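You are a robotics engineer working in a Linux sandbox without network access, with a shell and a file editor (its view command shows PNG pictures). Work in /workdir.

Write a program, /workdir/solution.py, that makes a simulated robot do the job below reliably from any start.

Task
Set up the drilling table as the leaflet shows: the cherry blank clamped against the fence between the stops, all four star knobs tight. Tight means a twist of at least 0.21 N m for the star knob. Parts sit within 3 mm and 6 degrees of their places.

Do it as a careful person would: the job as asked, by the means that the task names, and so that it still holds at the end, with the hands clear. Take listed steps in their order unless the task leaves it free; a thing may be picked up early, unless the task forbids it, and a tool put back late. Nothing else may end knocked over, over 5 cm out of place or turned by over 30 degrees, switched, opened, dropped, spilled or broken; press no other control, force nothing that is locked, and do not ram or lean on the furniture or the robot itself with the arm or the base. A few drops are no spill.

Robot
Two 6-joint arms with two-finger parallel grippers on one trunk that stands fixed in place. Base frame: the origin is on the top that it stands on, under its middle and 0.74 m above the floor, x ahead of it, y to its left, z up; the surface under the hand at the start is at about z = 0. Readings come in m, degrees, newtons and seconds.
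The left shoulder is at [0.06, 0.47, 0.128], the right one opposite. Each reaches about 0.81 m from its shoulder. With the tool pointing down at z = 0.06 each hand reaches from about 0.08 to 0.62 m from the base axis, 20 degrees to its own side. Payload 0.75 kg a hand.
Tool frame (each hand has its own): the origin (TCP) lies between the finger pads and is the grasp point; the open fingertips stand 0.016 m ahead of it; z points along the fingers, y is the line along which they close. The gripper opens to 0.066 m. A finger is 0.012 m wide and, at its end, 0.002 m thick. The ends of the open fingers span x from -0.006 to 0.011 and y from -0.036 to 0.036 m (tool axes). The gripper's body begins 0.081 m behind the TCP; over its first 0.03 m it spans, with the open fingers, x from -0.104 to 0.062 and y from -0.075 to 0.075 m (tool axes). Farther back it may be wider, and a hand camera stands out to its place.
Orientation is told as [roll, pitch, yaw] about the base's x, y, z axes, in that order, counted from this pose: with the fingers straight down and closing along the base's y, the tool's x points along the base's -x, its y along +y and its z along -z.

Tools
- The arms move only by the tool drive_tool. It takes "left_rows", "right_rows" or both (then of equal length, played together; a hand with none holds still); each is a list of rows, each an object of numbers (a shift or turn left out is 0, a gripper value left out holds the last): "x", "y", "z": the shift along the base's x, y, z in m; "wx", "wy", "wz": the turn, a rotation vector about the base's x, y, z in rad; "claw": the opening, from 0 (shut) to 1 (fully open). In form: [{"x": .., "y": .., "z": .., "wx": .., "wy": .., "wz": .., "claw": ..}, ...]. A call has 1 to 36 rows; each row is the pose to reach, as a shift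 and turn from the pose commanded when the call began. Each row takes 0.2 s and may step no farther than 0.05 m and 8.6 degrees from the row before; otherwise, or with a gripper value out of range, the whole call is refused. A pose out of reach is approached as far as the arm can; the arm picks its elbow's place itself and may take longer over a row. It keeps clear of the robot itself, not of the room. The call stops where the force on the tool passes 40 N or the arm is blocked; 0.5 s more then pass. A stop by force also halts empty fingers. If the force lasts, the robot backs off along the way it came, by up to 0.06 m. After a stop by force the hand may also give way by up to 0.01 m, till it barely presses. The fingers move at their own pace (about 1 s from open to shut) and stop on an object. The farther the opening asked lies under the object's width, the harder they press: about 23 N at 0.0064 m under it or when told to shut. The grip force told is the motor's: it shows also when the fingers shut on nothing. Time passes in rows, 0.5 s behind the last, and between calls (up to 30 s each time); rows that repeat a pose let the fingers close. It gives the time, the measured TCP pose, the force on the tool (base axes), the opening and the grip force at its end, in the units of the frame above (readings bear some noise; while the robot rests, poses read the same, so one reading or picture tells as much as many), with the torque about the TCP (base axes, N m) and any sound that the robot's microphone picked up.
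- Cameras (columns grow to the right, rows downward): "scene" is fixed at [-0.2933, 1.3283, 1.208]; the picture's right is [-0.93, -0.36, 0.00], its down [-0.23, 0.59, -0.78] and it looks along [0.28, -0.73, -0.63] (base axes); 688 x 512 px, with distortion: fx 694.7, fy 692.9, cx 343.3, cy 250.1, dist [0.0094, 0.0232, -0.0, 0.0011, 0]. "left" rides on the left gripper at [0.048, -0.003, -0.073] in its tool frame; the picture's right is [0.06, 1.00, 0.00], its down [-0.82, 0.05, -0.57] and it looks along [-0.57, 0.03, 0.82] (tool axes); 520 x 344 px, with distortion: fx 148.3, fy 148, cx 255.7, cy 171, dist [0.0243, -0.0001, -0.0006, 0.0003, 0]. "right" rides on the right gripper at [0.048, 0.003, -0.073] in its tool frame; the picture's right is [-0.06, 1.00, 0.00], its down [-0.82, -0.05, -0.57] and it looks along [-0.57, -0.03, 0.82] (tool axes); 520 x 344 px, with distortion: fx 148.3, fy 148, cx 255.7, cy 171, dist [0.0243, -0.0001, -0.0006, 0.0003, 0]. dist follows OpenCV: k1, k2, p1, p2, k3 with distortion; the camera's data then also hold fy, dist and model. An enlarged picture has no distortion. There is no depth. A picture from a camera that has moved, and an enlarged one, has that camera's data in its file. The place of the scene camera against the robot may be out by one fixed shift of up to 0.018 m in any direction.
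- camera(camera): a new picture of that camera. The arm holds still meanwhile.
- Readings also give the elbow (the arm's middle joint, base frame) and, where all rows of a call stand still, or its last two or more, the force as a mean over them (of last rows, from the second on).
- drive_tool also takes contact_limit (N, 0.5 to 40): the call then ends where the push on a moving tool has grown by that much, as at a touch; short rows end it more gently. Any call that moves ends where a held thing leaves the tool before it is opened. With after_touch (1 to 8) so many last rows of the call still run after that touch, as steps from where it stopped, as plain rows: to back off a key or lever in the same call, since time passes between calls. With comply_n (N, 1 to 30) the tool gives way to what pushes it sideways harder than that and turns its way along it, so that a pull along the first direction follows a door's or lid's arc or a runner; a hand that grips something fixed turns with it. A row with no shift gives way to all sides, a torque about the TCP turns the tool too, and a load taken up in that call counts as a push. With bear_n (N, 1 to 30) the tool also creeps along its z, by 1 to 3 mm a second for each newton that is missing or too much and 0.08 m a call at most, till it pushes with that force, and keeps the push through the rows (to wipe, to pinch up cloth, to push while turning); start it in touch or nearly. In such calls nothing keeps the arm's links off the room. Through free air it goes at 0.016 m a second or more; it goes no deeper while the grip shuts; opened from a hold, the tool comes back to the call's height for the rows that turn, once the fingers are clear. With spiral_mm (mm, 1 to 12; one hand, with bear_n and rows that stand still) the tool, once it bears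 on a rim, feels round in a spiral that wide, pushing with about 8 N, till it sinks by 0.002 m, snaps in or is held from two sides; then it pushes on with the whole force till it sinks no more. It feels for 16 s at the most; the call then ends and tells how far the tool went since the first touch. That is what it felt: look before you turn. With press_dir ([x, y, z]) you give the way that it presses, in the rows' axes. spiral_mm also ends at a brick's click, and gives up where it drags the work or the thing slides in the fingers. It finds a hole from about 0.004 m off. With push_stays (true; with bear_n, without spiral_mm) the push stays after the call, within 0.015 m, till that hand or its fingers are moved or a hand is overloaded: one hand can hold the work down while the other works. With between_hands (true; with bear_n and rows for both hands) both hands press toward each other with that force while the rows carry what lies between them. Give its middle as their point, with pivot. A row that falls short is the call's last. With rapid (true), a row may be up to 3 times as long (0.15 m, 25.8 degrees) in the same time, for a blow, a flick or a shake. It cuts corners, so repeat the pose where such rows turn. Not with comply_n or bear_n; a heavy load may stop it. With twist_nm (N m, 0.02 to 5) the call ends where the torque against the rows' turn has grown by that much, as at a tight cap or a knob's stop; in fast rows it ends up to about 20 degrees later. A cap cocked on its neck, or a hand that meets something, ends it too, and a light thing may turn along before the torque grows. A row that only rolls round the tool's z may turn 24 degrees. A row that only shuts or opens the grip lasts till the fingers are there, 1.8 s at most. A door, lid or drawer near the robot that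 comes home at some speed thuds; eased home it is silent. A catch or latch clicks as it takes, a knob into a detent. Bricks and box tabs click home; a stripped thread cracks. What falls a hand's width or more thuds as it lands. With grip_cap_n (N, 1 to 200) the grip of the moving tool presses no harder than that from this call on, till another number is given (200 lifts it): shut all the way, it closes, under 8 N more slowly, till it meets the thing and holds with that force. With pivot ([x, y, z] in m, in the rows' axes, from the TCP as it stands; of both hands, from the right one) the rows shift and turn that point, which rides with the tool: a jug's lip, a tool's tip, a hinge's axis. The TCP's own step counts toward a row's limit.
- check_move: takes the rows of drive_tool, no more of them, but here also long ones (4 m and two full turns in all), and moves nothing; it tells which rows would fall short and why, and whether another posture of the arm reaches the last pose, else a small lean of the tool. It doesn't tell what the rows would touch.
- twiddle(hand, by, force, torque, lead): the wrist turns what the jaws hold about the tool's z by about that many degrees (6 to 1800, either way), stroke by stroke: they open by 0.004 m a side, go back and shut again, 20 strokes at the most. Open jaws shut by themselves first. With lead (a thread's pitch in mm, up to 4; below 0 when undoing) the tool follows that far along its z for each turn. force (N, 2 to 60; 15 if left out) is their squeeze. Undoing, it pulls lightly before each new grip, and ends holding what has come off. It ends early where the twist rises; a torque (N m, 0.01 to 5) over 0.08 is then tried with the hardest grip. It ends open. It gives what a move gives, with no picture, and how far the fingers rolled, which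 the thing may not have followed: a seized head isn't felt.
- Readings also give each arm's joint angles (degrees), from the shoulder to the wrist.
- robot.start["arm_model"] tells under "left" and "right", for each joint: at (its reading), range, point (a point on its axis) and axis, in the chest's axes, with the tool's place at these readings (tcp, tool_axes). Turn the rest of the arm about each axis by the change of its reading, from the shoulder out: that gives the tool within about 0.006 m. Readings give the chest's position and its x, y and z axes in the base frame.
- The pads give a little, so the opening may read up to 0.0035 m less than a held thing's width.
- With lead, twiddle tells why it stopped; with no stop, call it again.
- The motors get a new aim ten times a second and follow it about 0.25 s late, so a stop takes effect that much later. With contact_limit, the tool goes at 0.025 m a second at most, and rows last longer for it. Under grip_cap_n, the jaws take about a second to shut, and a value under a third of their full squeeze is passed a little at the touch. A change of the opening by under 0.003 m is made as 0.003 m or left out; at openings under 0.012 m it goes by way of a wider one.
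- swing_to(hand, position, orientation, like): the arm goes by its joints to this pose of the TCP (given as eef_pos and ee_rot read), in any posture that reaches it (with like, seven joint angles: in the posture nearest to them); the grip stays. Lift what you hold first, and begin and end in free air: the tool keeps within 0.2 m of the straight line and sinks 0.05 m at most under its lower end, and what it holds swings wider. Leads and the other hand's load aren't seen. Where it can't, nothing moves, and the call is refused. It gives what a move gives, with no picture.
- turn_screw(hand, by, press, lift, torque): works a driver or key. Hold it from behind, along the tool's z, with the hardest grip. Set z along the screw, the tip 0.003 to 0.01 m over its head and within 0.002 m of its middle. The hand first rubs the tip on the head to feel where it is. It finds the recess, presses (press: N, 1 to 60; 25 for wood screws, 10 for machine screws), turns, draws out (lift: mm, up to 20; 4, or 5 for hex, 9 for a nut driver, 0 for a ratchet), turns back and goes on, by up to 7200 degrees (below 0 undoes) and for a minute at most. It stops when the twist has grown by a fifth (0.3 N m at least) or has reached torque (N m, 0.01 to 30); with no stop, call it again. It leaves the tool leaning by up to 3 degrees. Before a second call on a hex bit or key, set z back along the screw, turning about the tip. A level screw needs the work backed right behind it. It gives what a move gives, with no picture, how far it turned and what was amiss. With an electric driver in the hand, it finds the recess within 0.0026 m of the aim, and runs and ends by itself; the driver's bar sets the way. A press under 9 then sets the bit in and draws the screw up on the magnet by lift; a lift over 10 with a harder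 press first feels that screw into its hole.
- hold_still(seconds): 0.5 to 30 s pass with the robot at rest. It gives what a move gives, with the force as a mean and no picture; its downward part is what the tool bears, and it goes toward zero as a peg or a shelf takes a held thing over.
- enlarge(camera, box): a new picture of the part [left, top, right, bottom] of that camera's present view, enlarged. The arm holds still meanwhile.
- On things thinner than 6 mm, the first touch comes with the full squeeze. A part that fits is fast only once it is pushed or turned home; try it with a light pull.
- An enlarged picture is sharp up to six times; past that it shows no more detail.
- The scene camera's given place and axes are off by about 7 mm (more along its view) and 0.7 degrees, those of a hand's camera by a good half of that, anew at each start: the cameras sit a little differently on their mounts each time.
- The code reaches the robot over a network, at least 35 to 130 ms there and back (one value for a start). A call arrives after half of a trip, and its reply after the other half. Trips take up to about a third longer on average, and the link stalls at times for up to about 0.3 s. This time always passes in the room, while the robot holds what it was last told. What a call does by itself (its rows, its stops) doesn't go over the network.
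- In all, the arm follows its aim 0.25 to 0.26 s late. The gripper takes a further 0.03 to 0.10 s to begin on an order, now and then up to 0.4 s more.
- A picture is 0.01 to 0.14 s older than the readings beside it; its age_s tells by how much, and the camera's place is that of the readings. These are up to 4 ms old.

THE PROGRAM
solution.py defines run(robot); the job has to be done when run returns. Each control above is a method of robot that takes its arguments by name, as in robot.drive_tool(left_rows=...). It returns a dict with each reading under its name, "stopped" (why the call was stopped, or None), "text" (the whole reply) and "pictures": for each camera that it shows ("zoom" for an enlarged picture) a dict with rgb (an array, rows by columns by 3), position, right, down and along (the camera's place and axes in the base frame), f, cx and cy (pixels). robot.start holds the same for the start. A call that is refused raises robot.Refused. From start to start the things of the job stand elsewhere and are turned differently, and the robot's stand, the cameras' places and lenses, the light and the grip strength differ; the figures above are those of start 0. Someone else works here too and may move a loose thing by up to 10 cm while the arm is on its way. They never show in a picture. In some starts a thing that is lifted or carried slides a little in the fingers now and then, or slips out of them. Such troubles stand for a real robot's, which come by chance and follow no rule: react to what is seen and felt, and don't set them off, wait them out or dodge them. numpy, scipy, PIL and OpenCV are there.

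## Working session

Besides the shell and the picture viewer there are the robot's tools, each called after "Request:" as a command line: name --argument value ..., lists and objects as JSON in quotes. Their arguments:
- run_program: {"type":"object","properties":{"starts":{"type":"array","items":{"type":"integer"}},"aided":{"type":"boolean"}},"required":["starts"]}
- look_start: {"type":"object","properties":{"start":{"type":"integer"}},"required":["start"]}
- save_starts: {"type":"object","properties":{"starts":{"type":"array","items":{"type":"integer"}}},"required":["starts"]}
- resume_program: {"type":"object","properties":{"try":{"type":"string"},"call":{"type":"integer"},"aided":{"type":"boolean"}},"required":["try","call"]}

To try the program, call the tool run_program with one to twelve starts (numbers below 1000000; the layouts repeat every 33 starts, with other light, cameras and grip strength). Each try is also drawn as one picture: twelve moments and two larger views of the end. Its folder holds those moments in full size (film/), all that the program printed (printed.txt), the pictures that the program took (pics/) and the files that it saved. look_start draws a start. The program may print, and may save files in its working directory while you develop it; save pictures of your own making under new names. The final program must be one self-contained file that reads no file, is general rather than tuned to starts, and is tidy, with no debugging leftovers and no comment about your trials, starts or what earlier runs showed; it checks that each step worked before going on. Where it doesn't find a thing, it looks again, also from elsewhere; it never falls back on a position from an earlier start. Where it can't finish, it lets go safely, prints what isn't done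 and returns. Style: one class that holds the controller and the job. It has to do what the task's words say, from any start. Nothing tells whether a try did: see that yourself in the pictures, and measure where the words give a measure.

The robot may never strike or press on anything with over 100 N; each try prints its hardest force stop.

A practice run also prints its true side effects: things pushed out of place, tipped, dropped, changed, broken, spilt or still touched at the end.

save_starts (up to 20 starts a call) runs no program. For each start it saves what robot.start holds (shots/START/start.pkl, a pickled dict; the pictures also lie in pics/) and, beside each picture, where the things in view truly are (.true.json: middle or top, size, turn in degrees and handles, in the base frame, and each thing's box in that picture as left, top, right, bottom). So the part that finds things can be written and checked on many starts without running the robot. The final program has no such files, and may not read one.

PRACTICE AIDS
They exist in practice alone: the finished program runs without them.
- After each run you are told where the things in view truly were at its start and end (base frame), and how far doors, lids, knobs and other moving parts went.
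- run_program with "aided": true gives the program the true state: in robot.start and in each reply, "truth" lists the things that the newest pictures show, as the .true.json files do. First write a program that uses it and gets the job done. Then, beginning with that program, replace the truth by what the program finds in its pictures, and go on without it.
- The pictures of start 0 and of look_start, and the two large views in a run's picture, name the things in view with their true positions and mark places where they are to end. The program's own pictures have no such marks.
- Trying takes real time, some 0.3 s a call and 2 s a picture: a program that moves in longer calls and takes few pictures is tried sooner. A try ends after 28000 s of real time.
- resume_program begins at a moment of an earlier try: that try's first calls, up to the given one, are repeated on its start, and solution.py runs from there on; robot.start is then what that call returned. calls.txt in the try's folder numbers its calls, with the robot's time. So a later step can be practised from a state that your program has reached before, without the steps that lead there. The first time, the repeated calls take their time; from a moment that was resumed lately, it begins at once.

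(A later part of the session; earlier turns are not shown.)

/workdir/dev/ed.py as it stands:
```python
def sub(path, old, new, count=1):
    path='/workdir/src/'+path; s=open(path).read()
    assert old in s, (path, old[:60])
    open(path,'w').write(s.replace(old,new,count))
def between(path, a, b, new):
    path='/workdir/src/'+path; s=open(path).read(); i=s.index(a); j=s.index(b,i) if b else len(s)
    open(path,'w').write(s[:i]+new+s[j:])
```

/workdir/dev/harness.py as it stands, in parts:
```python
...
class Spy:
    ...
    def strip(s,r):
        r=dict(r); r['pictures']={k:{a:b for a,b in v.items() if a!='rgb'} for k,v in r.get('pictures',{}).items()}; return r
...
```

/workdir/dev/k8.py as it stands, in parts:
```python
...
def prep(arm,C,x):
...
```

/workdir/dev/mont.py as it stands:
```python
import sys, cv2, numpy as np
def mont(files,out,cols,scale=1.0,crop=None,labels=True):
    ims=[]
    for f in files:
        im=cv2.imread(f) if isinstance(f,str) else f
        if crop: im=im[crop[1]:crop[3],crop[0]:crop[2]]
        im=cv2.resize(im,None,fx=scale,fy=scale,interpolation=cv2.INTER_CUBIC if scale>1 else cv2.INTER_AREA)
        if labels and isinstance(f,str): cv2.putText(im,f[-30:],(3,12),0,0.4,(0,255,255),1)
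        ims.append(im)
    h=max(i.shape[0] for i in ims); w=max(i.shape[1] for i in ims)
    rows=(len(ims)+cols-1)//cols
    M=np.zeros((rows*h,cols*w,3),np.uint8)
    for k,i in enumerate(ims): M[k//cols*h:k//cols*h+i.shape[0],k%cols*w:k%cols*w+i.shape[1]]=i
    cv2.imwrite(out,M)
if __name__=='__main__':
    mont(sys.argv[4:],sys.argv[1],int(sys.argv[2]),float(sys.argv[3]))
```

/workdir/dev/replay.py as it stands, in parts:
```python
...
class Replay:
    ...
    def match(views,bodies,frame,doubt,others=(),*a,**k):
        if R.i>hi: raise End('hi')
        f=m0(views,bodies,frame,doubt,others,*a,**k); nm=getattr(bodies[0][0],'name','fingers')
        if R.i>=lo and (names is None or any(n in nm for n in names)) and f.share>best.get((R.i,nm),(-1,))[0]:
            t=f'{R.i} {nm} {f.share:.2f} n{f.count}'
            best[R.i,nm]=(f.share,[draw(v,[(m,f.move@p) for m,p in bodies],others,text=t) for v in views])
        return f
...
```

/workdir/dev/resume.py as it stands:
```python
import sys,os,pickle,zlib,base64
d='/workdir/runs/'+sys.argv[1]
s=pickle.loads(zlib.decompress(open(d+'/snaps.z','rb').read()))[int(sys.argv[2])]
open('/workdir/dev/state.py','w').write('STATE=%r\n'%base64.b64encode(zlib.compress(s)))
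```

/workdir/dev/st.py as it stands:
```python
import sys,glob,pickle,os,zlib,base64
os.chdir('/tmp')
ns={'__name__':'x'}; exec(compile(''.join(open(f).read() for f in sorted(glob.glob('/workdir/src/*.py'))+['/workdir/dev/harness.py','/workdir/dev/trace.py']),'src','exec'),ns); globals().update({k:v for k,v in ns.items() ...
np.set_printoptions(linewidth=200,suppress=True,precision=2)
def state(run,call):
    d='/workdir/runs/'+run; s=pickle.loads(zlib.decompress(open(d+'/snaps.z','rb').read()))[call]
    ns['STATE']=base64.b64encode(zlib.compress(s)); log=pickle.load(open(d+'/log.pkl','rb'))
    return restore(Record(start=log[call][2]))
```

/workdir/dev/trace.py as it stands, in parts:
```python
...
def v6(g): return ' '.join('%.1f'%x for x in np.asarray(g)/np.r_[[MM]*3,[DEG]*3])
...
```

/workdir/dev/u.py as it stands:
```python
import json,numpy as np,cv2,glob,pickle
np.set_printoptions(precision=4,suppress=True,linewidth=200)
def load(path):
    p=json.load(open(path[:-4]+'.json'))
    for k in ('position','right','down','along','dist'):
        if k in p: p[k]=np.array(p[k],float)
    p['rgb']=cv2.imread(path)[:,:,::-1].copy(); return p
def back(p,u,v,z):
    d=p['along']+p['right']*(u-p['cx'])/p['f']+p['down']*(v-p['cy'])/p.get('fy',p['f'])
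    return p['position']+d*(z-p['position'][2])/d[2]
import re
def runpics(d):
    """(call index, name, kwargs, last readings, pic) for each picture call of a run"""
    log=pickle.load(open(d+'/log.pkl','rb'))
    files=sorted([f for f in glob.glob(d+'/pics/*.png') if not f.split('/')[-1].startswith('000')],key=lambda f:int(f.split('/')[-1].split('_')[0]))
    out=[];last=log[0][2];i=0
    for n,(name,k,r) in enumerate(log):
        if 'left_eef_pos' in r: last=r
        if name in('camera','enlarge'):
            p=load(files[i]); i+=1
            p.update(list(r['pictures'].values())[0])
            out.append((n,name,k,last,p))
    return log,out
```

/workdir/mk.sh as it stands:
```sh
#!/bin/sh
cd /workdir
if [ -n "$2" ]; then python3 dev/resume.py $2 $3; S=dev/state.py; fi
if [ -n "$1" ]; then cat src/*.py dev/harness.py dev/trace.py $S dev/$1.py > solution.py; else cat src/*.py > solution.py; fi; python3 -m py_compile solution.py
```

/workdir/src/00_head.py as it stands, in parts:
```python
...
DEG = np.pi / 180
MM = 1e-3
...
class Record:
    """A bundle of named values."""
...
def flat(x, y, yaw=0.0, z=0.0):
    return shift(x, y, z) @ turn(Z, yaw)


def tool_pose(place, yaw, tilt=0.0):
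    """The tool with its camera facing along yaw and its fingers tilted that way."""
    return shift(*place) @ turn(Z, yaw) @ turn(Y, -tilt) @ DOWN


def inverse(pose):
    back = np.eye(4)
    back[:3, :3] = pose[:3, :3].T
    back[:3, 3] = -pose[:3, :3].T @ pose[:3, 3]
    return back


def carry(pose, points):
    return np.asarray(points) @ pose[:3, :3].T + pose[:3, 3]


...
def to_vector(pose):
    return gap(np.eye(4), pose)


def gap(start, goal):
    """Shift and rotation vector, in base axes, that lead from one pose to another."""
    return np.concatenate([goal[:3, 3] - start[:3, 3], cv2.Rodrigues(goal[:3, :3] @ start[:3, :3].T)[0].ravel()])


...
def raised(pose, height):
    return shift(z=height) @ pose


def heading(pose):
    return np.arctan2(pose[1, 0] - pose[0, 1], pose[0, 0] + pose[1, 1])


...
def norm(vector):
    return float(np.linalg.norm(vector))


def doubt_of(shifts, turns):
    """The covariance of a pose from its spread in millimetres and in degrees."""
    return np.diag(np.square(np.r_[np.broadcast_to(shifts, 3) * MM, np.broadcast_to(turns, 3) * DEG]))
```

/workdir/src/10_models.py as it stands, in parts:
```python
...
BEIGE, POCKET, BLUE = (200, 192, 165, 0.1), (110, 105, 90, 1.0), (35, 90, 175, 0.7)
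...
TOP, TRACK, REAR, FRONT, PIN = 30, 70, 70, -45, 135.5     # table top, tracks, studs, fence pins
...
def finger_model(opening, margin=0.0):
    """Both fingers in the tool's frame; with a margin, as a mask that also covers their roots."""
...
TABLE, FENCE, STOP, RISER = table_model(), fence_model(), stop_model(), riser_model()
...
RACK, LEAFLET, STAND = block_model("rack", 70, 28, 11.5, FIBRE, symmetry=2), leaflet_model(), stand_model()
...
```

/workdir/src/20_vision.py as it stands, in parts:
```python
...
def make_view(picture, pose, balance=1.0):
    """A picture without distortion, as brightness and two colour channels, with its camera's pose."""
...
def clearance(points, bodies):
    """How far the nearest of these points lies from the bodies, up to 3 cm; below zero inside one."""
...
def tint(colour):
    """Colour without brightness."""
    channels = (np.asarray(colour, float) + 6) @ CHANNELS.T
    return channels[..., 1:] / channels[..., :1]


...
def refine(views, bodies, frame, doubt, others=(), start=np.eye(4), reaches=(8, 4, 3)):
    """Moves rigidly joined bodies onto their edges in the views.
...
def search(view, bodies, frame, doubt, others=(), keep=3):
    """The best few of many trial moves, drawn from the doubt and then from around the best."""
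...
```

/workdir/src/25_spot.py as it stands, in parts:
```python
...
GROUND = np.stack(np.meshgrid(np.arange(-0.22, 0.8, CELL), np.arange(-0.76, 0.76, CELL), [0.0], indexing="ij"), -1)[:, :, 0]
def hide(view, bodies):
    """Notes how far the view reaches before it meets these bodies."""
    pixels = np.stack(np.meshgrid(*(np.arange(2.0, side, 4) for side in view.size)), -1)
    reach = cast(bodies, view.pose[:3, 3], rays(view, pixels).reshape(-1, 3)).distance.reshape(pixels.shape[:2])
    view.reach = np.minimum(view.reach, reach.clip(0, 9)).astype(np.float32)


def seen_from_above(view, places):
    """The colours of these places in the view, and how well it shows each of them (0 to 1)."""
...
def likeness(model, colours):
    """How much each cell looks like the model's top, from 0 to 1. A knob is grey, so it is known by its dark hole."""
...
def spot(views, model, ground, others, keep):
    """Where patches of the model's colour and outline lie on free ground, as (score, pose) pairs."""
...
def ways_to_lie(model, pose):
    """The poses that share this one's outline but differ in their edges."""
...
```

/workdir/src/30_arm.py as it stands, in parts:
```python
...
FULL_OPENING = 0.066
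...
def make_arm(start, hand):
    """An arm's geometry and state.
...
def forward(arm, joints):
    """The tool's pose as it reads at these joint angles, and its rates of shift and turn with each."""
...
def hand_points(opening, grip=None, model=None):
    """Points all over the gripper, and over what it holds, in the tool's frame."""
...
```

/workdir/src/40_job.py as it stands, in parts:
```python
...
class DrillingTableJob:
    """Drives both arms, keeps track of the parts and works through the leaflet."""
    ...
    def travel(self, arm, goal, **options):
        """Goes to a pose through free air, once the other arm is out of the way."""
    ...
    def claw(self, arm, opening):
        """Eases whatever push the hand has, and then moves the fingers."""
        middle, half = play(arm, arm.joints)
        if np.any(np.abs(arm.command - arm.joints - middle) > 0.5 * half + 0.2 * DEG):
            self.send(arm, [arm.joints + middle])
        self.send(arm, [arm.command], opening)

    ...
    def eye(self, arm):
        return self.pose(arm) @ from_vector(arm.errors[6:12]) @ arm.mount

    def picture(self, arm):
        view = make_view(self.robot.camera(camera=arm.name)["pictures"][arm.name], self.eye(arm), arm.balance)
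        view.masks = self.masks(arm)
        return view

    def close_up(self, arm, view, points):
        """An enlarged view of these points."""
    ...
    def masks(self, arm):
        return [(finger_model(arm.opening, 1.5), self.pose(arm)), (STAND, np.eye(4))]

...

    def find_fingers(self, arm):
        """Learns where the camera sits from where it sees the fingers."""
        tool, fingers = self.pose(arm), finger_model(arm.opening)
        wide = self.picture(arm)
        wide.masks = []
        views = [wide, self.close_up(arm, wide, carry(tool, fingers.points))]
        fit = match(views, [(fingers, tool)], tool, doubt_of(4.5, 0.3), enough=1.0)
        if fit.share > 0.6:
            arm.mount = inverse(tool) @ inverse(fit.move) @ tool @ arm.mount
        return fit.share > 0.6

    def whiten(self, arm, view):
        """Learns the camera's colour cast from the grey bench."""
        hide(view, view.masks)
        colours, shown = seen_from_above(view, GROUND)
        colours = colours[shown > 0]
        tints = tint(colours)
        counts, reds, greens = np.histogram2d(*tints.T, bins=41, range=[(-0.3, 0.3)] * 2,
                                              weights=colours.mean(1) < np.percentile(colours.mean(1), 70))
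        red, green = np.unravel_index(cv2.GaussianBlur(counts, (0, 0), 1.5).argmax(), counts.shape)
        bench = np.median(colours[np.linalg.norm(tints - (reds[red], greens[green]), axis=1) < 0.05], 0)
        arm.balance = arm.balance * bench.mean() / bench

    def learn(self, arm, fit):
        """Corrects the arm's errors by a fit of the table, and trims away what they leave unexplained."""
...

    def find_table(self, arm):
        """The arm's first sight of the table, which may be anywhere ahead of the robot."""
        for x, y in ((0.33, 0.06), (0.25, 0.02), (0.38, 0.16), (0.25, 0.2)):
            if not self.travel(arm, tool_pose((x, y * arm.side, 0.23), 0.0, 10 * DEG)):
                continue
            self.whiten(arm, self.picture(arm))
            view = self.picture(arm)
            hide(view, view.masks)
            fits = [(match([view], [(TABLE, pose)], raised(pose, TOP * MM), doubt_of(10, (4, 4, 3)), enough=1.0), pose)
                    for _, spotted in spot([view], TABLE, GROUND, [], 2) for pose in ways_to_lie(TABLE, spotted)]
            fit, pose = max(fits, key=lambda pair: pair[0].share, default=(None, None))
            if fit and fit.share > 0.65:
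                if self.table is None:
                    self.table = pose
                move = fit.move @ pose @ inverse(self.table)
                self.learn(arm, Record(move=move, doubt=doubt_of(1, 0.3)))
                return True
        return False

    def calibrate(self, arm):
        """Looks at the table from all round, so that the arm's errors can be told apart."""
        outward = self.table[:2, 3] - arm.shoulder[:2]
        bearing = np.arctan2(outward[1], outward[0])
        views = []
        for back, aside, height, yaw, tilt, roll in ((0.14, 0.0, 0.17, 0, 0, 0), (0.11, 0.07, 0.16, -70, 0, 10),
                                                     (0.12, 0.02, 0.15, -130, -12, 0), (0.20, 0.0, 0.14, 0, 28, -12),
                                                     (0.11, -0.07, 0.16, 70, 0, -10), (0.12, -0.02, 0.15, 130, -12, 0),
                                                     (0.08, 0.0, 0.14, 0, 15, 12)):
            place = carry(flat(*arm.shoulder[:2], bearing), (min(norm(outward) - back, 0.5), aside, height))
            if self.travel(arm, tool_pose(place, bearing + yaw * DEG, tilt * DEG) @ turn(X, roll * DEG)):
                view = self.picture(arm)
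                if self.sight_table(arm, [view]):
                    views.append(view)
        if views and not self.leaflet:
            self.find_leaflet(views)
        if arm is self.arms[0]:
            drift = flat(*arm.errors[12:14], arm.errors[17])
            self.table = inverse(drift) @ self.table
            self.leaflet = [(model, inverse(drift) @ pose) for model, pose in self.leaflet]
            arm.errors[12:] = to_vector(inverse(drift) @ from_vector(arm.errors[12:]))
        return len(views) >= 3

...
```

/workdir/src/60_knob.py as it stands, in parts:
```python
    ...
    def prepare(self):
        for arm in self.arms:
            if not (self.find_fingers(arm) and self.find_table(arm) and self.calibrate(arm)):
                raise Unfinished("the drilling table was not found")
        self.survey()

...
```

View /workdir/v/m1.png

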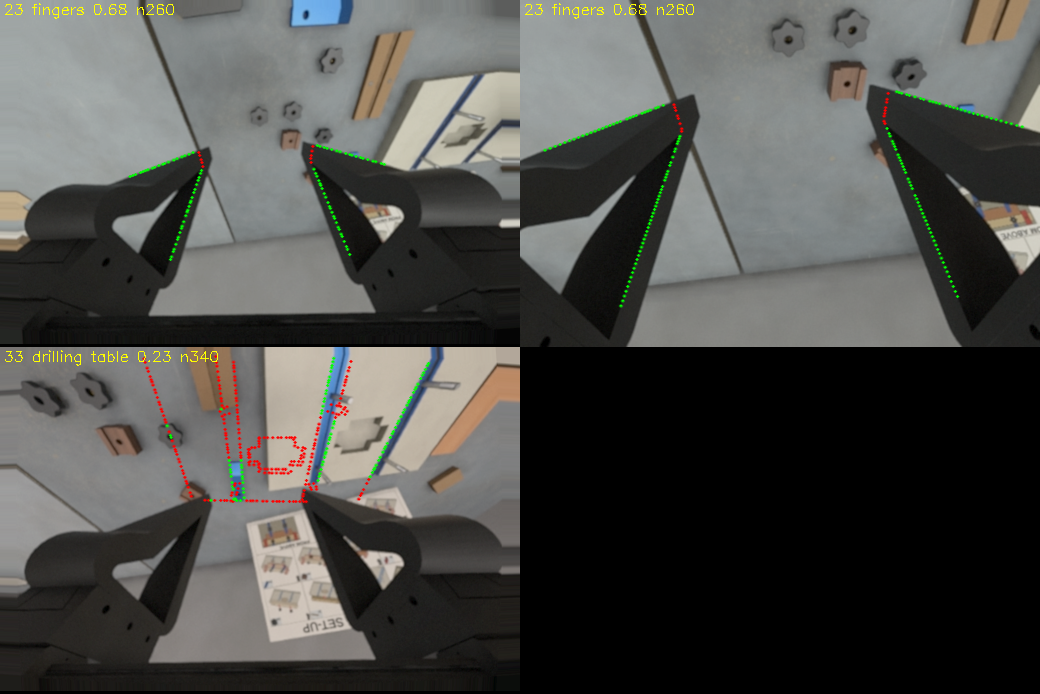

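```bash
cd /workdir && cat > /tmp/q4.py <<'E'
import sys; sys.path.insert(0,'/workdir/dev')
from replay import *
os.chdir('/tmp')
out={}
for d in sorted(glob.glob('/workdir/runs/02[56]_*')+glob.glob('/workdir/runs/018_*')):
    R=Replay(d)
    if 'log0' not in vars(R): continue
    pics={}
    for n in range(1,45):
        if n>=len(R.log0): break
        name,k,r=R.log0[n]
        if n in R.files:
            c=list(r['pictures'])[0]; pics[n]=dict(r['pictures'][c],rgb=cv2.imread(R.files[n])[:,:,::-1].copy())
    out[d.split('/')[-1]]=(R.log0[:45],pics)
pickle.dump(out,open('/tmp/prep.pkl','wb')); print(len(out))
E
python3 /tmp/q4.py; cat > /tmp/q5.py <<'E'
import sys; sys.path.insert(0,'/workdir/dev')
from st import *
D=pickle.load(open('/tmp/prep.pkl','rb'))
for run,(log,pics) in D.items():
    for n,(name,k,r) in enumerate(log):
        if name=='enlarge':
            arm=make_arm(log[0][2],k['camera']); tool=np.eye(4); op=log[n-1][2].get(arm.name+'_grip_width') or log[0][2][arm.name+'_grip_width']
            views=[make_view(pics[m],arm.mount) for m in (n-1,n)]; f=finger_model(op)
            fit=match(views,[(f,tool)],tool,doubt_of(4.5,0.3),enough=1.0)
            alt=max((refine(views,[(f,tool)],tool,doubt_of(4.5,0.3),(),s) for s in search(views[0],[(f,tool)],tool,doubt_of(5,0.3),keep=6)),key=lambda f:f.share)
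            print(run,arm.name[0],op,'%.2f'%fit.share,v6(to_vector(fit.move))[:15],'| %.2f'%alt.share,v6(to_vector(alt.move))[:15])
E
python3 /tmp/q5.py
```

```text
21
025_start0 l 0.066 0.96 -5.8 -1.7 4.9 0 | 0.96 -5.8 -1.7 4.9 0
025_start0 r 0.066 0.97 -3.4 1.4 4.6 0. | 0.97 -3.4 1.4 4.5 0.
025_start1 l 0.066 0.94 -3.7 -5.3 -0.4  | 0.94 -3.7 -5.3 -0.4 
025_start1 r 0.066 0.95 4.3 -2.5 -2.4 - | 0.95 4.3 -2.5 -2.4 -
025_start12 l 0.0659 0.96 10.6 -0.6 -9.0  | 0.96 10.6 -0.6 -9.0 
025_start12 r 0.0659 0.91 2.2 -1.2 2.5 -0 | 0.91 2.2 -1.2 2.5 -0
025_start3 l 0.0661 0.96 0.2 0.2 3.0 -0. | 0.96 0.2 0.2 3.0 -0.
025_start3 r 0.0661 0.97 -0.9 -4.9 4.0 0 | 0.97 -0.9 -4.9 4.0 0
025_start5 l 0.0659 0.97 2.8 0.2 -0.5 -0 | 0.97 2.8 0.2 -0.5 -0
025_start5 r 0.0659 0.91 1.3 0.4 0.8 -0. | 0.91 1.3 0.4 0.8 -0.
025_start7 l 0.0661 0.96 3.8 0.9 -5.2 0. | 0.96 3.8 0.9 -5.2 0.
025_start7 r 0.0661 0.96 1.5 4.8 -4.8 -0 | 0.96 1.5 4.8 -4.8 -0
026_start10 l 0.066 0.96 3.3 -3.7 -2.8 0 | 0.96 3.3 -3.7 -2.8 0
026_start10 r 0.066 0.96 2.9 -0.2 2.6 0. | 0.96 2.9 -0.2 2.6 0.
026_start11 l 0.066 0.98 7.1 -2.2 1.6 0. | 0.98 7.1 -2.2 1.5 0.
026_start11 r 0.066 0.95 6.9 2.9 -8.9 -0 | 0.95 6.9 2.9 -8.9 -0
026_start12 l 0.0659 0.96 10.6 -0.6 -9.0  | 0.96 10.6 -0.6 -9.0 
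026_start12 r 0.0659 0.91 2.2 -1.2 2.5 -0 | 0.91 2.2 -1.2 2.5 -0
026_start14 l 0.066 0.98 0.6 0.2 2.4 -0. | 0.98 0.6 0.2 2.4 -0.
026_start14 r 0.066 0.94 1.0 0.3 -5.4 -0 | 0.94 1.0 0.3 -5.4 -0
026_start15 l 0.066 0.96 -1.6 -0.6 -1.4  | 0.96 -1.6 -0.6 -1.4 
026_start15 r 0.066 0.96 -1.6 2.5 1.0 -0 | 0.96 -1.6 2.5 1.0 -0
026_start2 l 0.066 0.97 -0.5 -5.2 1.8 0 | 0.97 -0.5 -5.2 1.8 0
026_start2 r 0.066 0.96 -0.2 -2.6 3.4 - | 0.96 -0.2 -2.6 3.4 -
026_start3 l 0.0661 0.96 0.2 0.2 3.0 -0. | 0.96 0.2 0.2 3.0 -0.
026_start3 r 0.0661 0.97 -0.9 -4.9 4.0 0 | 0.97 -0.9 -4.9 4.0 0
026_start33 l 0.066 0.97 5.4 1.9 -5.8 -0 | 0.97 5.4 1.9 -5.8 -0
026_start33 r 0.066 0.97 0.3 -2.5 3.0 -0 | 0.97 0.3 -2.5 3.0 -0
026_start4 l 0.066 0.98 5.4 -2.1 2.5 0. | 0.98 5.4 -2.1 2.5 0.
026_start4 r 0.066 0.96 12.9 7.1 -0.9 0 | 0.96 12.9 7.1 -0.9 0
026_start6 l 0.0659 0.96 -0.5 -0.7 4.4 0 | 0.96 -0.5 -0.7 4.4 0
026_start6 r 0.0659 0.68 -0.4 0.3 -8.5 - | 0.94 -6.8 0.1 10.6 -
026_start7 l 0.0661 0.96 3.8 0.9 -5.2 0. | 0.96 3.8 0.9 -5.2 0.
026_start7 r 0.0661 0.96 1.5 4.8 -4.8 -0 | 0.96 1.5 4.8 -4.8 -0
026_start8 l 0.0659 0.94 10.8 -4.0 -4.0  | 0.95 10.8 -4.0 -4.0 
026_start8 r 0.0659 0.97 -0.5 -4.5 -0.2  | 0.97 -0.5 -4.5 -0.2 
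```

```bash
cd /workdir && cat > /tmp/q6.py <<'E'
import sys; sys.path.insert(0,'/workdir/dev')
from st import *
from mont import mont
D=pickle.load(open('/tmp/prep.pkl','rb'))
log,pics=D['026_start6']
ims=[]
for n in (26,27,30,33,36):
    if n not in pics: continue
    job=state('026_start6',n); arm=job.arms[1]
    view=make_view(pics[n],job.eye(arm),arm.balance); view.masks=job.masks(arm); hide(view,view.masks)
    col,shown=seen_from_above(view,GROUND+TOP*MM*Z); L=likeness(TABLE,col)*(shown>0)
    print(n,arm.balance,[(round(s,2),v6(to_vector(p))) for s,p in spot([view],TABLE,GROUND,[],3)], tint(np.array(BLUE[:3])))
    ims+=[view.rgb[:,:,::-1].clip(0,255).astype(np.uint8), np.dstack([L*255,L*255,(shown>0)*60+L*195]).astype(np.uint8)[::-1,::-1][:344,44:564].copy()]
mont(ims[:6],'/workdir/v/m1.png',2,0.9)
E
python3 /tmp/q6.py
```

```text
26 [1.03 0.98 0.99] [] [-0.92  0.11]
27 [1.03 0.98 0.99] [] [-0.92  0.11]
30 [1.04 0.98 0.98] [] [-0.92  0.11]
33 [1.03 0.98 0.99] [(0.42, '415.0 -127.5 0.0 0.0 0.0 179.2')] [-0.92  0.11]
36 [1.03 0.98 0.99] [] [-0.92  0.11]
```

View /workdir/v/m1.png

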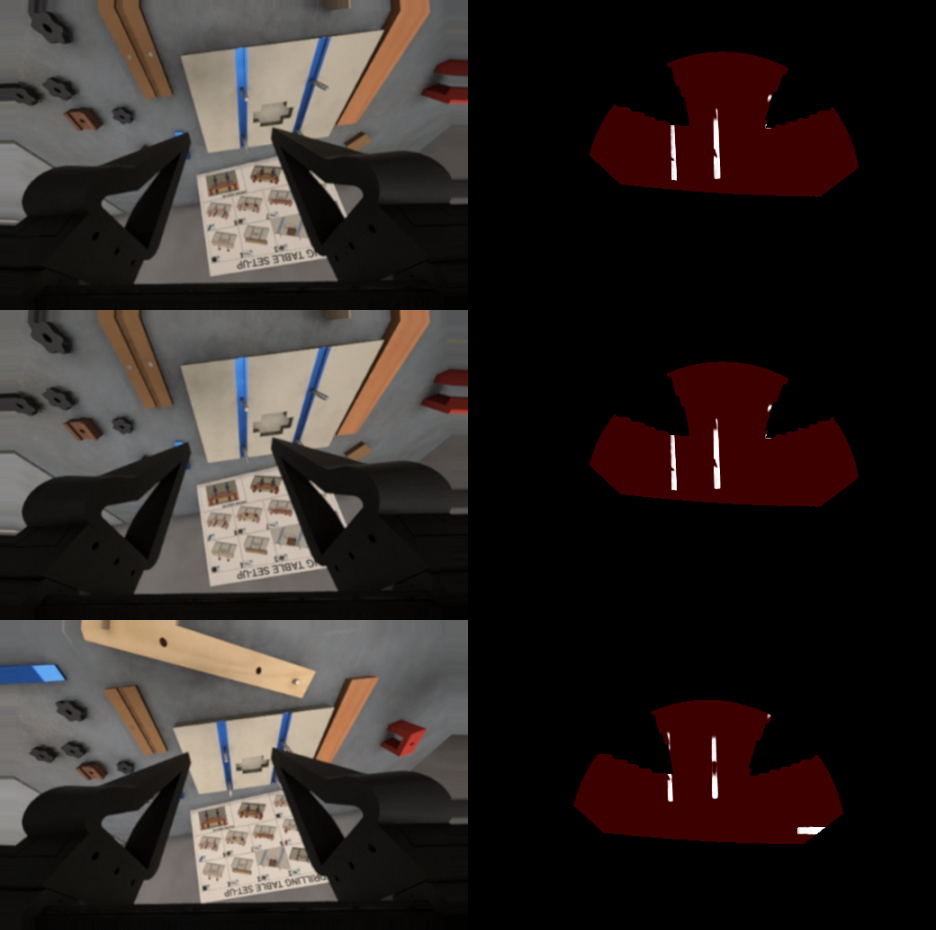

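```bash
cd /workdir && cat > /tmp/e3.py <<'E'
import sys; sys.path.insert(0,'/workdir/dev')
from ed import *
between('40_job.py','    def find_fingers(','    def whiten(','''    def find_fingers(self, arm):
        """Learns where the camera sits from where it sees the fingers."""
        tool, fingers = self.pose(arm), [(finger_model(arm.opening), self.pose(arm))]
        wide = self.picture(arm)
        wide.masks = []
        views = [wide, self.close_up(arm, wide, carry(tool, fingers[0][0].points))]
        fit = max((refine(views, fingers, tool, doubt_of(4.5, 0.3), start=start) for spread in (4, 8)
                   for start in search(wide, fingers, tool, doubt_of(spread, 0.3), keep=5)), key=lambda each: each.share)
        if fit.share > 0.8:
            arm.mount = inverse(tool) @ inverse(fit.move) @ tool @ arm.mount
        return fit.share > 0.8

''')
between('40_job.py','    def find_table(','    def calibrate(','''    def find_table(self, arm):
        """The arm's first sight of the table, which may be anywhere ahead of the robot."""
        for x, y in ((0.33, 0.06), (0.25, 0.02), (0.38, 0.16), (0.25, 0.2), (0.3, -0.03)):
            pose = tool_pose((x, y * arm.side, 0.23), 0.0, 10 * DEG)
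            if not (self.travel(arm, pose, opening=FULL_OPENING) and self.find_fingers(arm)):
                continue
            self.whiten(arm, self.picture(arm))
            view = self.picture(arm)
            hide(view, view.masks)
            places = [place for z in np.arange(-45, 46, 15) for place in spot([view], TABLE, GROUND + z * MM * Z, [], 2)]
            fits = [(match([view], [(TABLE, pose)], raised(pose, TOP * MM), doubt_of(10, (4, 4, 3)), enough=1.0), pose)
                    for _, spotted in sorted(places, key=lambda pair: -pair[0])[:4] for pose in ways_to_lie(TABLE, spotted)]
            fit, pose = max(fits, key=lambda pair: pair[0].share, default=(None, None))
            if fit and fit.share > 0.7:
                if self.table is None:
                    self.table = flat(*pose[:2, 3], heading(pose))
                self.learn(arm, Record(move=fit.move @ pose @ inverse(self.table), doubt=doubt_of(1, 0.3)))
                return True
        return False

''')
sub('60_knob.py','self.find_fingers(arm) and self.find_table(arm)','self.find_table(arm)')
E
python3 /tmp/e3.py; cat > /tmp/q7.py <<'E'
import sys; sys.path.insert(0,'/workdir/dev')
from st import *
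D=pickle.load(open('/tmp/prep.pkl','rb'))
for run,(log,pics) in D.items():
    if not run.startswith('026'): continue
    for n,(name,k,r) in enumerate(log):
        if name=='enlarge':
            m=[i for i in range(n+1,n+8) if log[i][0]=='camera'][1]
            job=state(run,m); arm=job.arms[k['camera']=='right']
            view=make_view(pics[m],job.eye(arm),arm.balance); view.masks=job.masks(arm); hide(view,view.masks)
            places = [place for z in np.arange(-45, 46, 15) for place in spot([view], TABLE, GROUND + z * MM * Z, [], 2)]
            places=sorted(places, key=lambda pair: -pair[0])[:4]
            fits = [match([view], [(TABLE, pose)], raised(pose, TOP * MM), doubt_of(10, (4, 4, 3)), enough=1.0).share for _, spotted in places for pose in ways_to_lie(TABLE, spotted)]
            print(run[4:],arm.name[0],[(round(s,2),int(p[2,3]*1000)) for s,p in places],np.array(fits))
E
python3 /tmp/q7.py
```

```text
start10 l [(0.67, 0), (0.61, -15), (0.53, 15), (0.46, -45)] [0.95 0.75 0.95 0.75 0.95 0.75 0.37 0.34]
start10 r [(0.72, 0), (0.67, -15), (0.59, 15), (0.45, -45)] [0.73 0.95 0.73 0.95 0.57 0.95 0.39 0.38]
start11 l [(0.74, 0), (0.69, -15), (0.57, 15), (0.46, -45)] [0.7  0.93 0.7  0.93 0.7  0.93 0.29 0.33]
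start11 r [(0.61, 0), (0.58, -15), (0.5, 15), (0.42, -45)] [0.71 0.94 0.71 0.94 0.71 0.94 0.3  0.34]
start12 l [(0.61, 0), (0.58, -15), (0.47, 15), (0.44, -45)] [0.91 0.7  0.91 0.69 0.91 0.7  0.26 0.26]
start12 r [(0.65, 0), (0.6, -15), (0.51, 15), (0.41, -30)] [0.72 0.95 0.72 0.95 0.95 0.72 0.72 0.95]
start14 l [(0.77, 0), (0.7, -15), (0.59, 15), (0.47, -45)] [0.92 0.72 0.92 0.72 0.92 0.72 0.33 0.26]
start14 r [(0.7, 0), (0.64, -15), (0.57, 15), (0.43, -45)] [0.72 0.95 0.72 0.95 0.72 0.95 0.32 0.36]
start15 l [(0.73, 0), (0.68, -15), (0.57, 15), (0.44, -45)] [0.93 0.71 0.93 0.71 0.93 0.71 0.32 0.33]
start15 r [(0.7, 0), (0.65, -15), (0.58, 15), (0.44, -45)] [0.71 0.94 0.71 0.94 0.71 0.94 0.31 0.33]
start2 l [(0.79, 0), (0.71, -15), (0.59, 15), (0.46, -45)] [0.72 0.94 0.72 0.94 0.72 0.94 0.4  0.44]
start2 r [(0.71, 0), (0.66, -15), (0.57, 15), (0.43, -45)] [0.7  0.94 0.71 0.94 0.7  0.94 0.31 0.34]
start3 l [(0.72, 0), (0.67, -15), (0.56, 15), (0.45, -45)] [0.69 0.91 0.69 0.91 0.69 0.91 0.31 0.36]
start3 r [(0.67, 0), (0.63, -15), (0.54, 15), (0.43, -45)] [0.7  0.93 0.7  0.93 0.7  0.93 0.3  0.31]
start33 l [(0.75, 0), (0.68, -15), (0.59, 15), (0.45, -45)] [0.94 0.72 0.94 0.72 0.94 0.72 0.32 0.3 ]
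start33 r [(0.67, 0), (0.62, -15), (0.54, 15), (0.41, -45)] [0.72 0.94 0.72 0.94 0.72 0.94 0.33 0.29]
start4 l [(0.79, 0), (0.73, -15), (0.6, 15), (0.49, -45)] [0.7  0.93 0.7  0.93 0.7  0.93 0.33 0.36]
start4 r [(0.66, 0), (0.62, -15), (0.55, 15), (0.42, -45)] [0.57 0.93 0.64 0.93 0.64 0.93 0.34 0.26]
start6 l [(0.74, 0), (0.7, -15), (0.57, 15), (0.44, -45)] [0.7  0.92 0.7  0.92 0.69 0.92 0.42 0.44]
start6 r [(0.63, -45), (0.56, -30), (0.41, -15)] [0.92 0.68 0.91 0.68 0.92 0.68]
start7 l [(0.66, 0), (0.57, -15), (0.52, 15), (0.46, -30)] [0.68 0.95 0.68 0.95 0.68 0.95 0.34 0.38]
start7 r [(0.66, 0), (0.61, -15), (0.54, 15), (0.45, 30)] [0.65 0.92 0.65 0.92 0.65 0.92 0.28 0.28]
start8 l [(0.78, 0), (0.71, -15), (0.59, 15), (0.5, -45)] [0.7  0.93 0.7  0.92 0.7  0.93 0.31 0.32]
start8 r [(0.68, 0), (0.62, -15), (0.55, 15), (0.43, -45)] [0.71 0.95 0.71 0.95 0.71 0.95 0.27 0.28]
```

```bash
cd /workdir && sed -i 's/if fit and fit.share > 0.7:/if fit and fit.share > 0.78:/' src/40_job.py && cat > dev/x9.py <<'E'
def experiment(robot):
    job=DrillingTableJob(robot); arm=job.arms[1]
    def chk(poses):
        start=forward(arm,arm.command)[0]
        rows=[dict(zip(("x", "y", "z", "wx", "wy", "wz"),gap(start,p).tolist())) for p in poses]
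        return robot.check_move(right_rows=rows)
    for place,yaw,tilt in (((.176,-.399,.022),50,0),((.176,-.399,.022),50,-24),((.039,-.085,.027),19,0),((-.063,-.102,.02),100,0),((.3,-.2,.02),-170,0)):
        p=tool_pose(place,yaw*DEG,tilt*DEG); r=chk([raised(p,.04),p]); print({k:v for k,v in r.items() if k not in('pictures','text')})
    for place,b in (((.176,-.399,.022),31),((.039,-.085,.027),93),((.11,-.37,.022),63)):
        print(place)
        for yaw in (-90,-45,0,45,90,150):
            s=''
            for tilt in range(-48,49,12):
                p=tool_pose(place,(b+yaw)*DEG,tilt*DEG); r=chk([p]); t=r['text']
                c=clearance(carry(p,hand_points(.05)),[(STAND,np.eye(4))])
                s+=' %3d%s'%(c*1000,'B' if 'body' in t else 'x' if 'short' in t else '.')
            print('%4d'%yaw,s)
E
./mk.sh x9
```

```text
(no output)
```

Request:
run_program --starts '[7]' --aided true

```text
start 7: the program ran to its end; ended at 18 s after 167 calls; force stops 0; side effects: none; picture: runs/027_start7/film.png
truly, at the start (base frame, m): drilling table middle [0.345, -0.04, 0.044], turned -90.0 degrees; backer insert middle [0.443, 0.309, 0.009], turned -105.0 degrees; maple fence middle [0.188, -0.012, 0.029], turned -94.0 degrees; cherry rail blank middle [0.255, 0.227, 0.01], turned 13.0 degrees; stop block middle [0.104, 0.028, 0.029], turned 39.0 degrees; walnut riser middle [0.047, -0.09, 0.015], turned 20.0 degrees; hold-down arm middle [0.358, -0.279, 0.008], turned -86.0 degrees; stop block middle [0.273, 0.409, 0.029], turned 64.0 degrees; walnut riser middle [0.453, -0.474, 0.015], turned 101.0 degrees; hold-down arm middle [0.372, -0.38, 0.008], turned -142.0 degrees; star knob middle [0.057, -0.319, 0.011], turned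 -126.0 degrees; star knob middle [0.178, -0.409, 0.011], turned -41.0 degrees; star knob middle [0.288, -0.377, 0.011], turned -35.0 degrees; star knob middle [0.171, -0.331, 0.011], turned -17.0 degrees; drilling table leaflet middle [0.615, -0.049, 0.133], turned -95.0 degrees
truly, at the end (base frame, m): drilling table middle [0.345, -0.04, 0.044], turned -90.0 degrees; backer insert middle [0.443, 0.309, 0.009], turned -105.0 degrees; maple fence middle [0.188, -0.012, 0.029], turned -94.0 degrees; cherry rail blank middle [0.255, 0.227, 0.01], turned 13.0 degrees; stop block middle [0.104, 0.028, 0.029], turned 39.0 degrees; walnut riser middle [0.047, -0.09, 0.015], turned 20.0 degrees; hold-down arm middle [0.358, -0.279, 0.008], turned -86.0 degrees; stop block middle [0.273, 0.409, 0.029], turned 64.0 degrees; walnut riser middle [0.453, -0.474, 0.015], turned 101.0 degrees; hold-down arm middle [0.372, -0.38, 0.008], turned -142.0 degrees; star knob middle [0.057, -0.319, 0.011], turned -126.0 degrees; star knob middle [0.178, -0.409, 0.011], turned -41.0 degrees; star knob middle [0.288, -0.377, 0.011], turned -35.0 degrees; star knob middle [0.171, -0.331, 0.011], turned -17.0 degrees; drilling table leaflet middle [0.615, -0.049, 0.133], turned -95.0 degrees
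3, 0.076, 0.058], 'yaw': 39.0, 'tilt': 0, 'foot_top_z': [0.0, 0.058]}, {'name': 'walnut riser', 'centre': [0.047, -0.09, 0.015], 'size': [0.038, 0.04, 0.03], 'yaw': 20.0, 'tilt': 0, 'foot_top_z': [0.0, 0.03]}, {'name': 'hold-down arm', 'centre': [0.358, -0.279, 0.008], 'size': [0.022, 0.094, 0.016], 'yaw': -86.0, 'tilt': 0, 'foot_top_z': [0.0, 0.016]}, {'name': 'stop block', 'centre': [0.273, 0.409, 0.029], 'size': [0.03, 0.076, 0.058], 'yaw': 64.0, 'tilt': 0, 'foot_top_z': [0.0, 0.058]}, {'name': 'walnut riser', 'centre': [0.453, -0.474, 0.015], 'size': [0.038, 0.04, 0.03], 'yaw': 101.0, 'tilt': 0, 'foot_top_z': [0.0, 0.03]}, {'name': 'hold-down arm', 'centre': [0.372, -0.38, 0.008], 'size': [0.022, 0.094, 0.016], 'yaw': -142.0, 'tilt': 0, 'foot_top_z': [0.0, 0.016]}, {'name': 'star knob', 'centre': [0.057, -0.319, 0.011], 'size': [0.033, 0.038, 0.021], 'yaw': -126.0, 'tilt': 0, 'foot_top_z': [0.0, 0.021]}, {'name': 'star knob', 'centre': [0.178, -0.409, 0.011], 'size': [0.033, 0.038, 0.021], 'yaw': -41.0, 'tilt': 0, 'foot_top_z': [0.0, 0.021]}, {'name': 'star knob', 'centre': [0.288, -0.377, 0.011], 'size': [0.033, 0.038, 0.021], 'yaw': -35.0, 'tilt': 0, 'foot_top_z': [0.0, 0.021]}, {'name': 'star knob', 'centre': [0.171, -0.331, 0.011], 'size': [0.033, 0.038, 0.021], 'yaw': -17.0, 'tilt': 0, 'foot_top_z': [0.0, 0.021]}, {'name': 'drilling table leaflet', 'centre': [0.615, -0.049, 0.133], 'size': [0.42, 0.193, 0.265], 'yaw': -95.0, 'tilt': 0, 'foot_top_z': [0.0, 0.265]}]}
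(0.176, -0.399, 0.022)
 -90    3B   0B   0B   1B   1B   0B   1B   1B   1B
 -45    5B   5B   3B  -4B -20B -31B -37B -37B -35B
   0   19.  20.  22.  25.  15.  -3B -24B -43B -45B
  45    5B   5B   5B  -3B -19B -32B -38B -39B -35B
  90    3B   0B   0B   2B   0B   0B   1B   0B   0B
 150  -46B -42B -47B -53x -37x -17x  -1x  11x   9x
(0.039, -0.085, 0.027)
 -90    7.   6B  -5B  -9B  -9B  -9B  -9B -11B  -7B
 -45  -11B  -7B  -7B  -7B  -6B  -8B -10B -10.   8.
   0  -16B -22B -18B  -9.  -6. -10.   5.  25.  23.
  45  -18B -24B -18B  -9B  -9B -13B   3.  24.  22.
  90   -9x  -6x  -7x  -6x  -5x  -8x  -9x  -9x   6x
 150   11x  12x  10x  -7x -17x -18x -19x -19x -23x
(0.11, -0.37, 0.022)
 -90  -17B -19B -24B -21B -22B -24B -21B -22B -13B
 -45    1B   0B  -5B -25B -37B -51B -48B -54B -50B
   0    2B   2B   2B   2B  -8B -23B -34B -39B -44B
  45    1B   0B  -3B -23B -37B -51B -49B -54B -50B
  90  -17B -18B -23B -21B -23B -22B -21B -22B -15B
 150  -41B -45B -47B -47B -37B -19x  -1x  -3B  -2B
cpu 0 calls 168
```

```bash
cd /workdir && cat > /tmp/q3.py <<'E'
import pickle, numpy as np
log=pickle.load(open('/workdir/runs/027_start7/log.pkl','rb'))
for n in range(1,6):
    r=log[n][2]; print(n,{k:v for k,v in r.items() if k not in('pictures','truth')})
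log=pickle.load(open('/workdir/runs/026_start7/log.pkl','rb'))
for n in (690,691,692,698,913,914,917,918,925):
    name,k,r=log[n]; print(n,[ v for k_,v in r.items() if 'reach' in k_], len(k['right_rows']), [[round(x[a]*1000) for a in 'xyz'] for x in k['right_rows'][:4]], r['right_ee_rot'])
E
python3 /tmp/q3.py | cut -c1-700
```

```text
1 {'stopped': None, 'text': "right hand would fall short: row 1, 2 (row 1: the arm would meet the robot's body; short by 0.006 m and 1.0 degrees; no clear posture reaches the last pose from here; it does with the tool turned by [-11.0, 10.0, 0.0] degrees about the base axes)", 'right hand would fall short': "row 1, 2 (row 1: the arm would meet the robot's body; short by 0.006 m and 1.0 degrees; no clear posture reaches the last pose from here; it does with the tool turned by [-11.0, 10.0, 0.0] degrees about the base axes)"}
2 {'stopped': None, 'text': "right hand would fall short: row 1, 2 (row 1: the arm would meet the robot's body; short by 0.007 m and 1.0 degrees; another posture of the arm reaches the last pose)", 'right hand would fall short': "row 1, 2 (row 1: the arm would meet the robot's body; short by 0.007 m and 1.0 degrees; another posture of the arm reaches the last pose)"}
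3 {'stopped': None, 'text': "right hand would fall short: row 2 (row 2: the arm would meet the robot's body; short by 0.027 m and 0.0 degrees; no clear posture reaches the last pose from here; it does with the tool turned by [13.0, 27.0, 0.0] degrees about the base axes)", 'right hand would fall short': "row 2 (row 2: the arm would meet the robot's body; short by 0.027 m and 0.0 degrees; no clear posture reaches the last pose from here; it does with the tool turned by [13.0, 27.0, 0.0] degrees about the base axes)"}
4 {'stopped': None, 'text': "right hand would fall short: row 1, 2 (row 1: the arm would meet the robot's body; short by 0.059 m and 10.0 degrees; another posture of the arm reaches the last pose)", 'right hand would fall short': "row 1, 2 (row 1: the arm would meet the robot's body; short by 0.059 m and 10.0 degrees; another posture of the arm reaches the last pose)"}
5 {'stopped': None, 'text': 'right hand would fall short: row 1, 2 (row 1: joint 6 at its end (1 is at the shoulder); short by 0.069 m and 36.0 degrees; another posture of the arm reaches the last pose)', 'right hand would fall short': 'row 1, 2 (row 1: joint 6 at its end (1 is at the shoulder); short by 0.069 m and 36.0 degrees; another posture of the arm reaches the last pose)'}
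690 ["row 2 (row 2: the arm would meet the robot's body; short by 0.011 m and 1.0 degrees)"] 7 [[1, 1, 2], [2, 0, -11], [2, 0, -11], [2, 0, -11]] [2.1, -4.5, 18.6]
691 ["row 1 (row 1: the arm would meet the robot's body; short by 0.008 m and 1.0 degrees)"] 9 [[-1, 6, 15], [-1, 6, 27], [-1, 6, 38], [-1, 5, 48]] [1.9, -4.5, 18.6]
692 ["row 1 (row 1: the arm would meet the robot's body; short by 0.004 m and 1.0 degrees)"] 15 [[-1, 7, 15], [-1, 6, 40], [-1, 5, 63], [-1, 3, 87]] [2.4, -4.5, 18.5]
698 ["row 2 (row 2: the arm would meet the robot's body; short by 0.008 m and 0.0 degrees)"] 7 [[0, 1, 2], [0, 0, -8], [0, 0, -8], [0, 0, -8]] [2.3, 7.5, 19.2]
913 ["row 7 (row 7: the arm would meet the robot's body; short by 0.019 m and 0.0 degrees)"] 13 [[3, 2, 5], [3, 2, 21], [2, 2, 35], [3, 2, 32]] [2.3, 16.4, 50.9]
914 ["row 9 (row 9: the arm would meet the robot's body; short by 0.02 m and 0.0 degrees)"] 14 [[3, 2, 5], [3, 2, 20], [2, 2, 35], [0, 0, 32]] [2.0, 3.7, 50.5]
917 ["row 7 (row 7: the arm would meet the robot's body; short by 0.02 m and 0.0 degrees)"] 13 [[3, 2, 5], [3, 2, 20], [2, 2, 34], [0, 0, 32]] [2.2, 16.1, 51.0]
918 ["row 7 (row 7: the arm would meet the robot's body; short by 0.019 m and 0.0 degrees)"] 13 [[3, 2, 5], [3, 2, 20], [2, 2, 34], [2, 2, 29]] [3.2, 28.2, 50.7]
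925 ["row 2 (row 2: the arm would meet the robot's body; short by 0.011 m and 0.0 degrees)"] 8 [[0, 0, 0], [0, -1, -11], [-1, -2, -21], [-1, -2, -21]] [2.1, 8.6, 49.1]
```

```bash
cd /workdir && python3 - <<'E'
import json,glob,numpy as np
for n in range(33):
    ts={}
    for g in glob.glob(f'/workdir/shots/{n}/pics/*.true.json'):
        d=json.load(open(g))
        for t in (d if isinstance(d,list) else d['things']): ts[t['name'],tuple(t['centre'])]=t
    out=[]
    for t in ts.values():
        c=np.array(t['centre'][:2]); ds=min(np.linalg.norm(c-(.06,.47)),np.linalg.norm(c-(.06,-.47))); dm=np.linalg.norm(c)
        if ds<.165: out.append('%s S%.0f'%(t['name'].split()[-1],ds*1000))
        if dm<.125: out.append('%s M%.0f'%(t['name'].split()[-1],dm*1000))
    tb=[t['centre'][:2] for t in ts.values() if t['name']=='drilling table'][0]
    print(n,len(ts),'' if tb==[.395,.06] else tb,*out,end=' | ')
E
cat > dev/x9.py <<'E'
import re
def experiment(robot):
    job=DrillingTableJob(robot); arm=job.arms[1]
    def chk(poses):
        start=forward(arm,arm.command)[0]
        rows=[dict(zip(("x", "y", "z", "wx", "wy", "wz"),gap(start,p).tolist())) for p in poses]
        t=robot.check_move(right_rows=rows)['text']; m=re.search(r'short: row ([0-9, ]*)',t)
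        return m.group(1).replace(', ','').strip() if m else '.'
    for r in (.12,.136,.15,.165):
        print(r)
        for yaw in (0,10,20,30,45,90):
            s=''
            for tilt in (12,0,-12,-24,-36):
                at=lambda rr,z: tool_pose(carry(flat(.06,-.47,31*DEG),(rr,0,z)),(31+yaw)*DEG,tilt*DEG)
                s+=' %-7s'%chk([at(.25,.2),at(.22,.13),at(r,.13),at(r,.1),at(r,.06),at(r,.022)])
            print('%4d'%yaw,s)
E
./mk.sh x9
```

```text
0 15  | 1 15  | 2 15  riser S161 | 3 15  | 4 15  | 5 15  | 6 15  block S163 | 7 15 [0.345, -0.04] block M108 riser M102 knob S151 knob S133 | 8 15  block S165 | 9 14 [0.395, -0.04] riser M97 | 10 15 [0.395, 0.01] | 11 15  arm S163 | 12 15  | 13 14 [0.395, -0.04] block S146 knob S143 | 14 15  | 15 15  | 16 14  riser M108 block S148 | 17 15  knob S130 | 18 15  | 19 15 [0.395, -0.04] | 20 15  riser M118 | 21 15 [0.395, -0.04] riser M120 knob S137 | 22 15  riser S156 | 23 15  | 24 15  | 25 15  arm S157 | 26 14 [0.395, -0.04] knob S157 | 27 15 [0.395, -0.04] knob S148 | 28 15  riser S160 | 29 15 [0.395, -0.04] | 30 15 [0.295, 0.06] fence M120 | 31 15 [0.295, 0.06] fence M102 | 32 15  block S158 arm S160 | 
```

Request:
run_program --starts '[7]' --aided true

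```text
start 7: the program ran to its end; ended at 13 s after 120 calls; force stops 0; side effects: none; picture: runs/028_start7/film.png
truly, at the start (base frame, m): drilling table middle [0.345, -0.04, 0.044], turned -90.0 degrees; backer insert middle [0.443, 0.309, 0.009], turned -105.0 degrees; maple fence middle [0.188, -0.012, 0.029], turned -94.0 degrees; cherry rail blank middle [0.255, 0.227, 0.01], turned 13.0 degrees; stop block middle [0.104, 0.028, 0.029], turned 39.0 degrees; walnut riser middle [0.047, -0.09, 0.015], turned 20.0 degrees; hold-down arm middle [0.358, -0.279, 0.008], turned -86.0 degrees; stop block middle [0.273, 0.409, 0.029], turned 64.0 degrees; walnut riser middle [0.453, -0.474, 0.015], turned 101.0 degrees; hold-down arm middle [0.372, -0.38, 0.008], turned -142.0 degrees; star knob middle [0.057, -0.319, 0.011], turned -126.0 degrees; star knob middle [0.178, -0.409, 0.011], turned -41.0 degrees; star knob middle [0.288, -0.377, 0.011], turned -35.0 degrees; star knob middle [0.171, -0.331, 0.011], turned -17.0 degrees; drilling table leaflet middle [0.615, -0.049, 0.133], turned -95.0 degrees
truly, at the end (base frame, m): drilling table middle [0.345, -0.04, 0.044], turned -90.0 degrees; backer insert middle [0.443, 0.309, 0.009], turned -105.0 degrees; maple fence middle [0.188, -0.012, 0.029], turned -94.0 degrees; cherry rail blank middle [0.255, 0.227, 0.01], turned 13.0 degrees; stop block middle [0.104, 0.028, 0.029], turned 39.0 degrees; walnut riser middle [0.047, -0.09, 0.015], turned 20.0 degrees; hold-down arm middle [0.358, -0.279, 0.008], turned -86.0 degrees; stop block middle [0.273, 0.409, 0.029], turned 64.0 degrees; walnut riser middle [0.453, -0.474, 0.015], turned 101.0 degrees; hold-down arm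 middle [0.372, -0.38, 0.008], turned -142.0 degrees; star knob middle [0.057, -0.319, 0.011], turned -126.0 degrees; star knob middle [0.178, -0.409, 0.011], turned -41.0 degrees; star knob middle [0.288, -0.377, 0.011], turned -35.0 degrees; star knob middle [0.171, -0.331, 0.011], turned -17.0 degrees; drilling table leaflet middle [0.615, -0.049, 0.133], turned -95.0 degrees
0.12
   0  56      56      56      56      56     
  10  456     456     456     456     56     
  20  456     456     456     456     56     
  30  456     456     456     456     56     
  45  456     456     456     56      56     
  90  456     456     456     456     56     
0.136
   0  6       .       .       .       .      
  10  56      6       .       .       .      
  20  56      56      56      56      56     
  30  56      456     56      56      56     
  45  456     456     456     456     56     
  90  456     456     456     456     56     
0.15
   0  6       .       .       .       .      
  10  6       .       .       .       .      
  20  6       6       .       .       .      
  30  56      6       .       .       .      
  45  56      56      56      56      56     
  90  456     456     456     456     56     
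0.165
   0  6       .       .       .       .      
  10  6       .       .       .       .      
  20  6       .       .       .       .      
  30  6       .       .       .       .      
  45  56      6       6       .       .      
  90  56      56      56      56      56     
cpu 0 calls 121
```

```bash
cd /workdir && cat > dev/x9.py <<'E'
import re
def experiment(robot):
    job=DrillingTableJob(robot); arm=job.arms[1]
    def chk(poses,**c):
        start=forward(arm,arm.command)[0]
        rows=[dict(zip(("x", "y", "z", "wx", "wy", "wz"),gap(start,p).tolist()),**c) for p in poses]
        t=robot.check_move(right_rows=rows)['text']; m=re.search(r'short by ([0-9.]*)',t)
        return 90+float(m.group(1))*1000 if m else 90
    for op in (.066,.04):
      job.claw(arm,op)
      for b,z in ((31,.022),(31,.04),(31,.06),(31,.08),(31,.1),(0,.022),(60,.022),(90,.022)):
        s=''
        for yaw in (0,15,30):
            s+=' |'
            for tilt in (0,-15,-30,-45):
                at=lambda rr,z: tool_pose(carry(flat(.06,-.47,b*DEG),(rr,0,z)),(b+yaw)*DEG,tilt*DEG)
                s+=' %3d'%chk([at(.25,.2),at(.22,z),at(.09,z)])
        print(op,'%3d %.3f'%(b,z),s)
E
./mk.sh x9
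```

```text
(no output)
```

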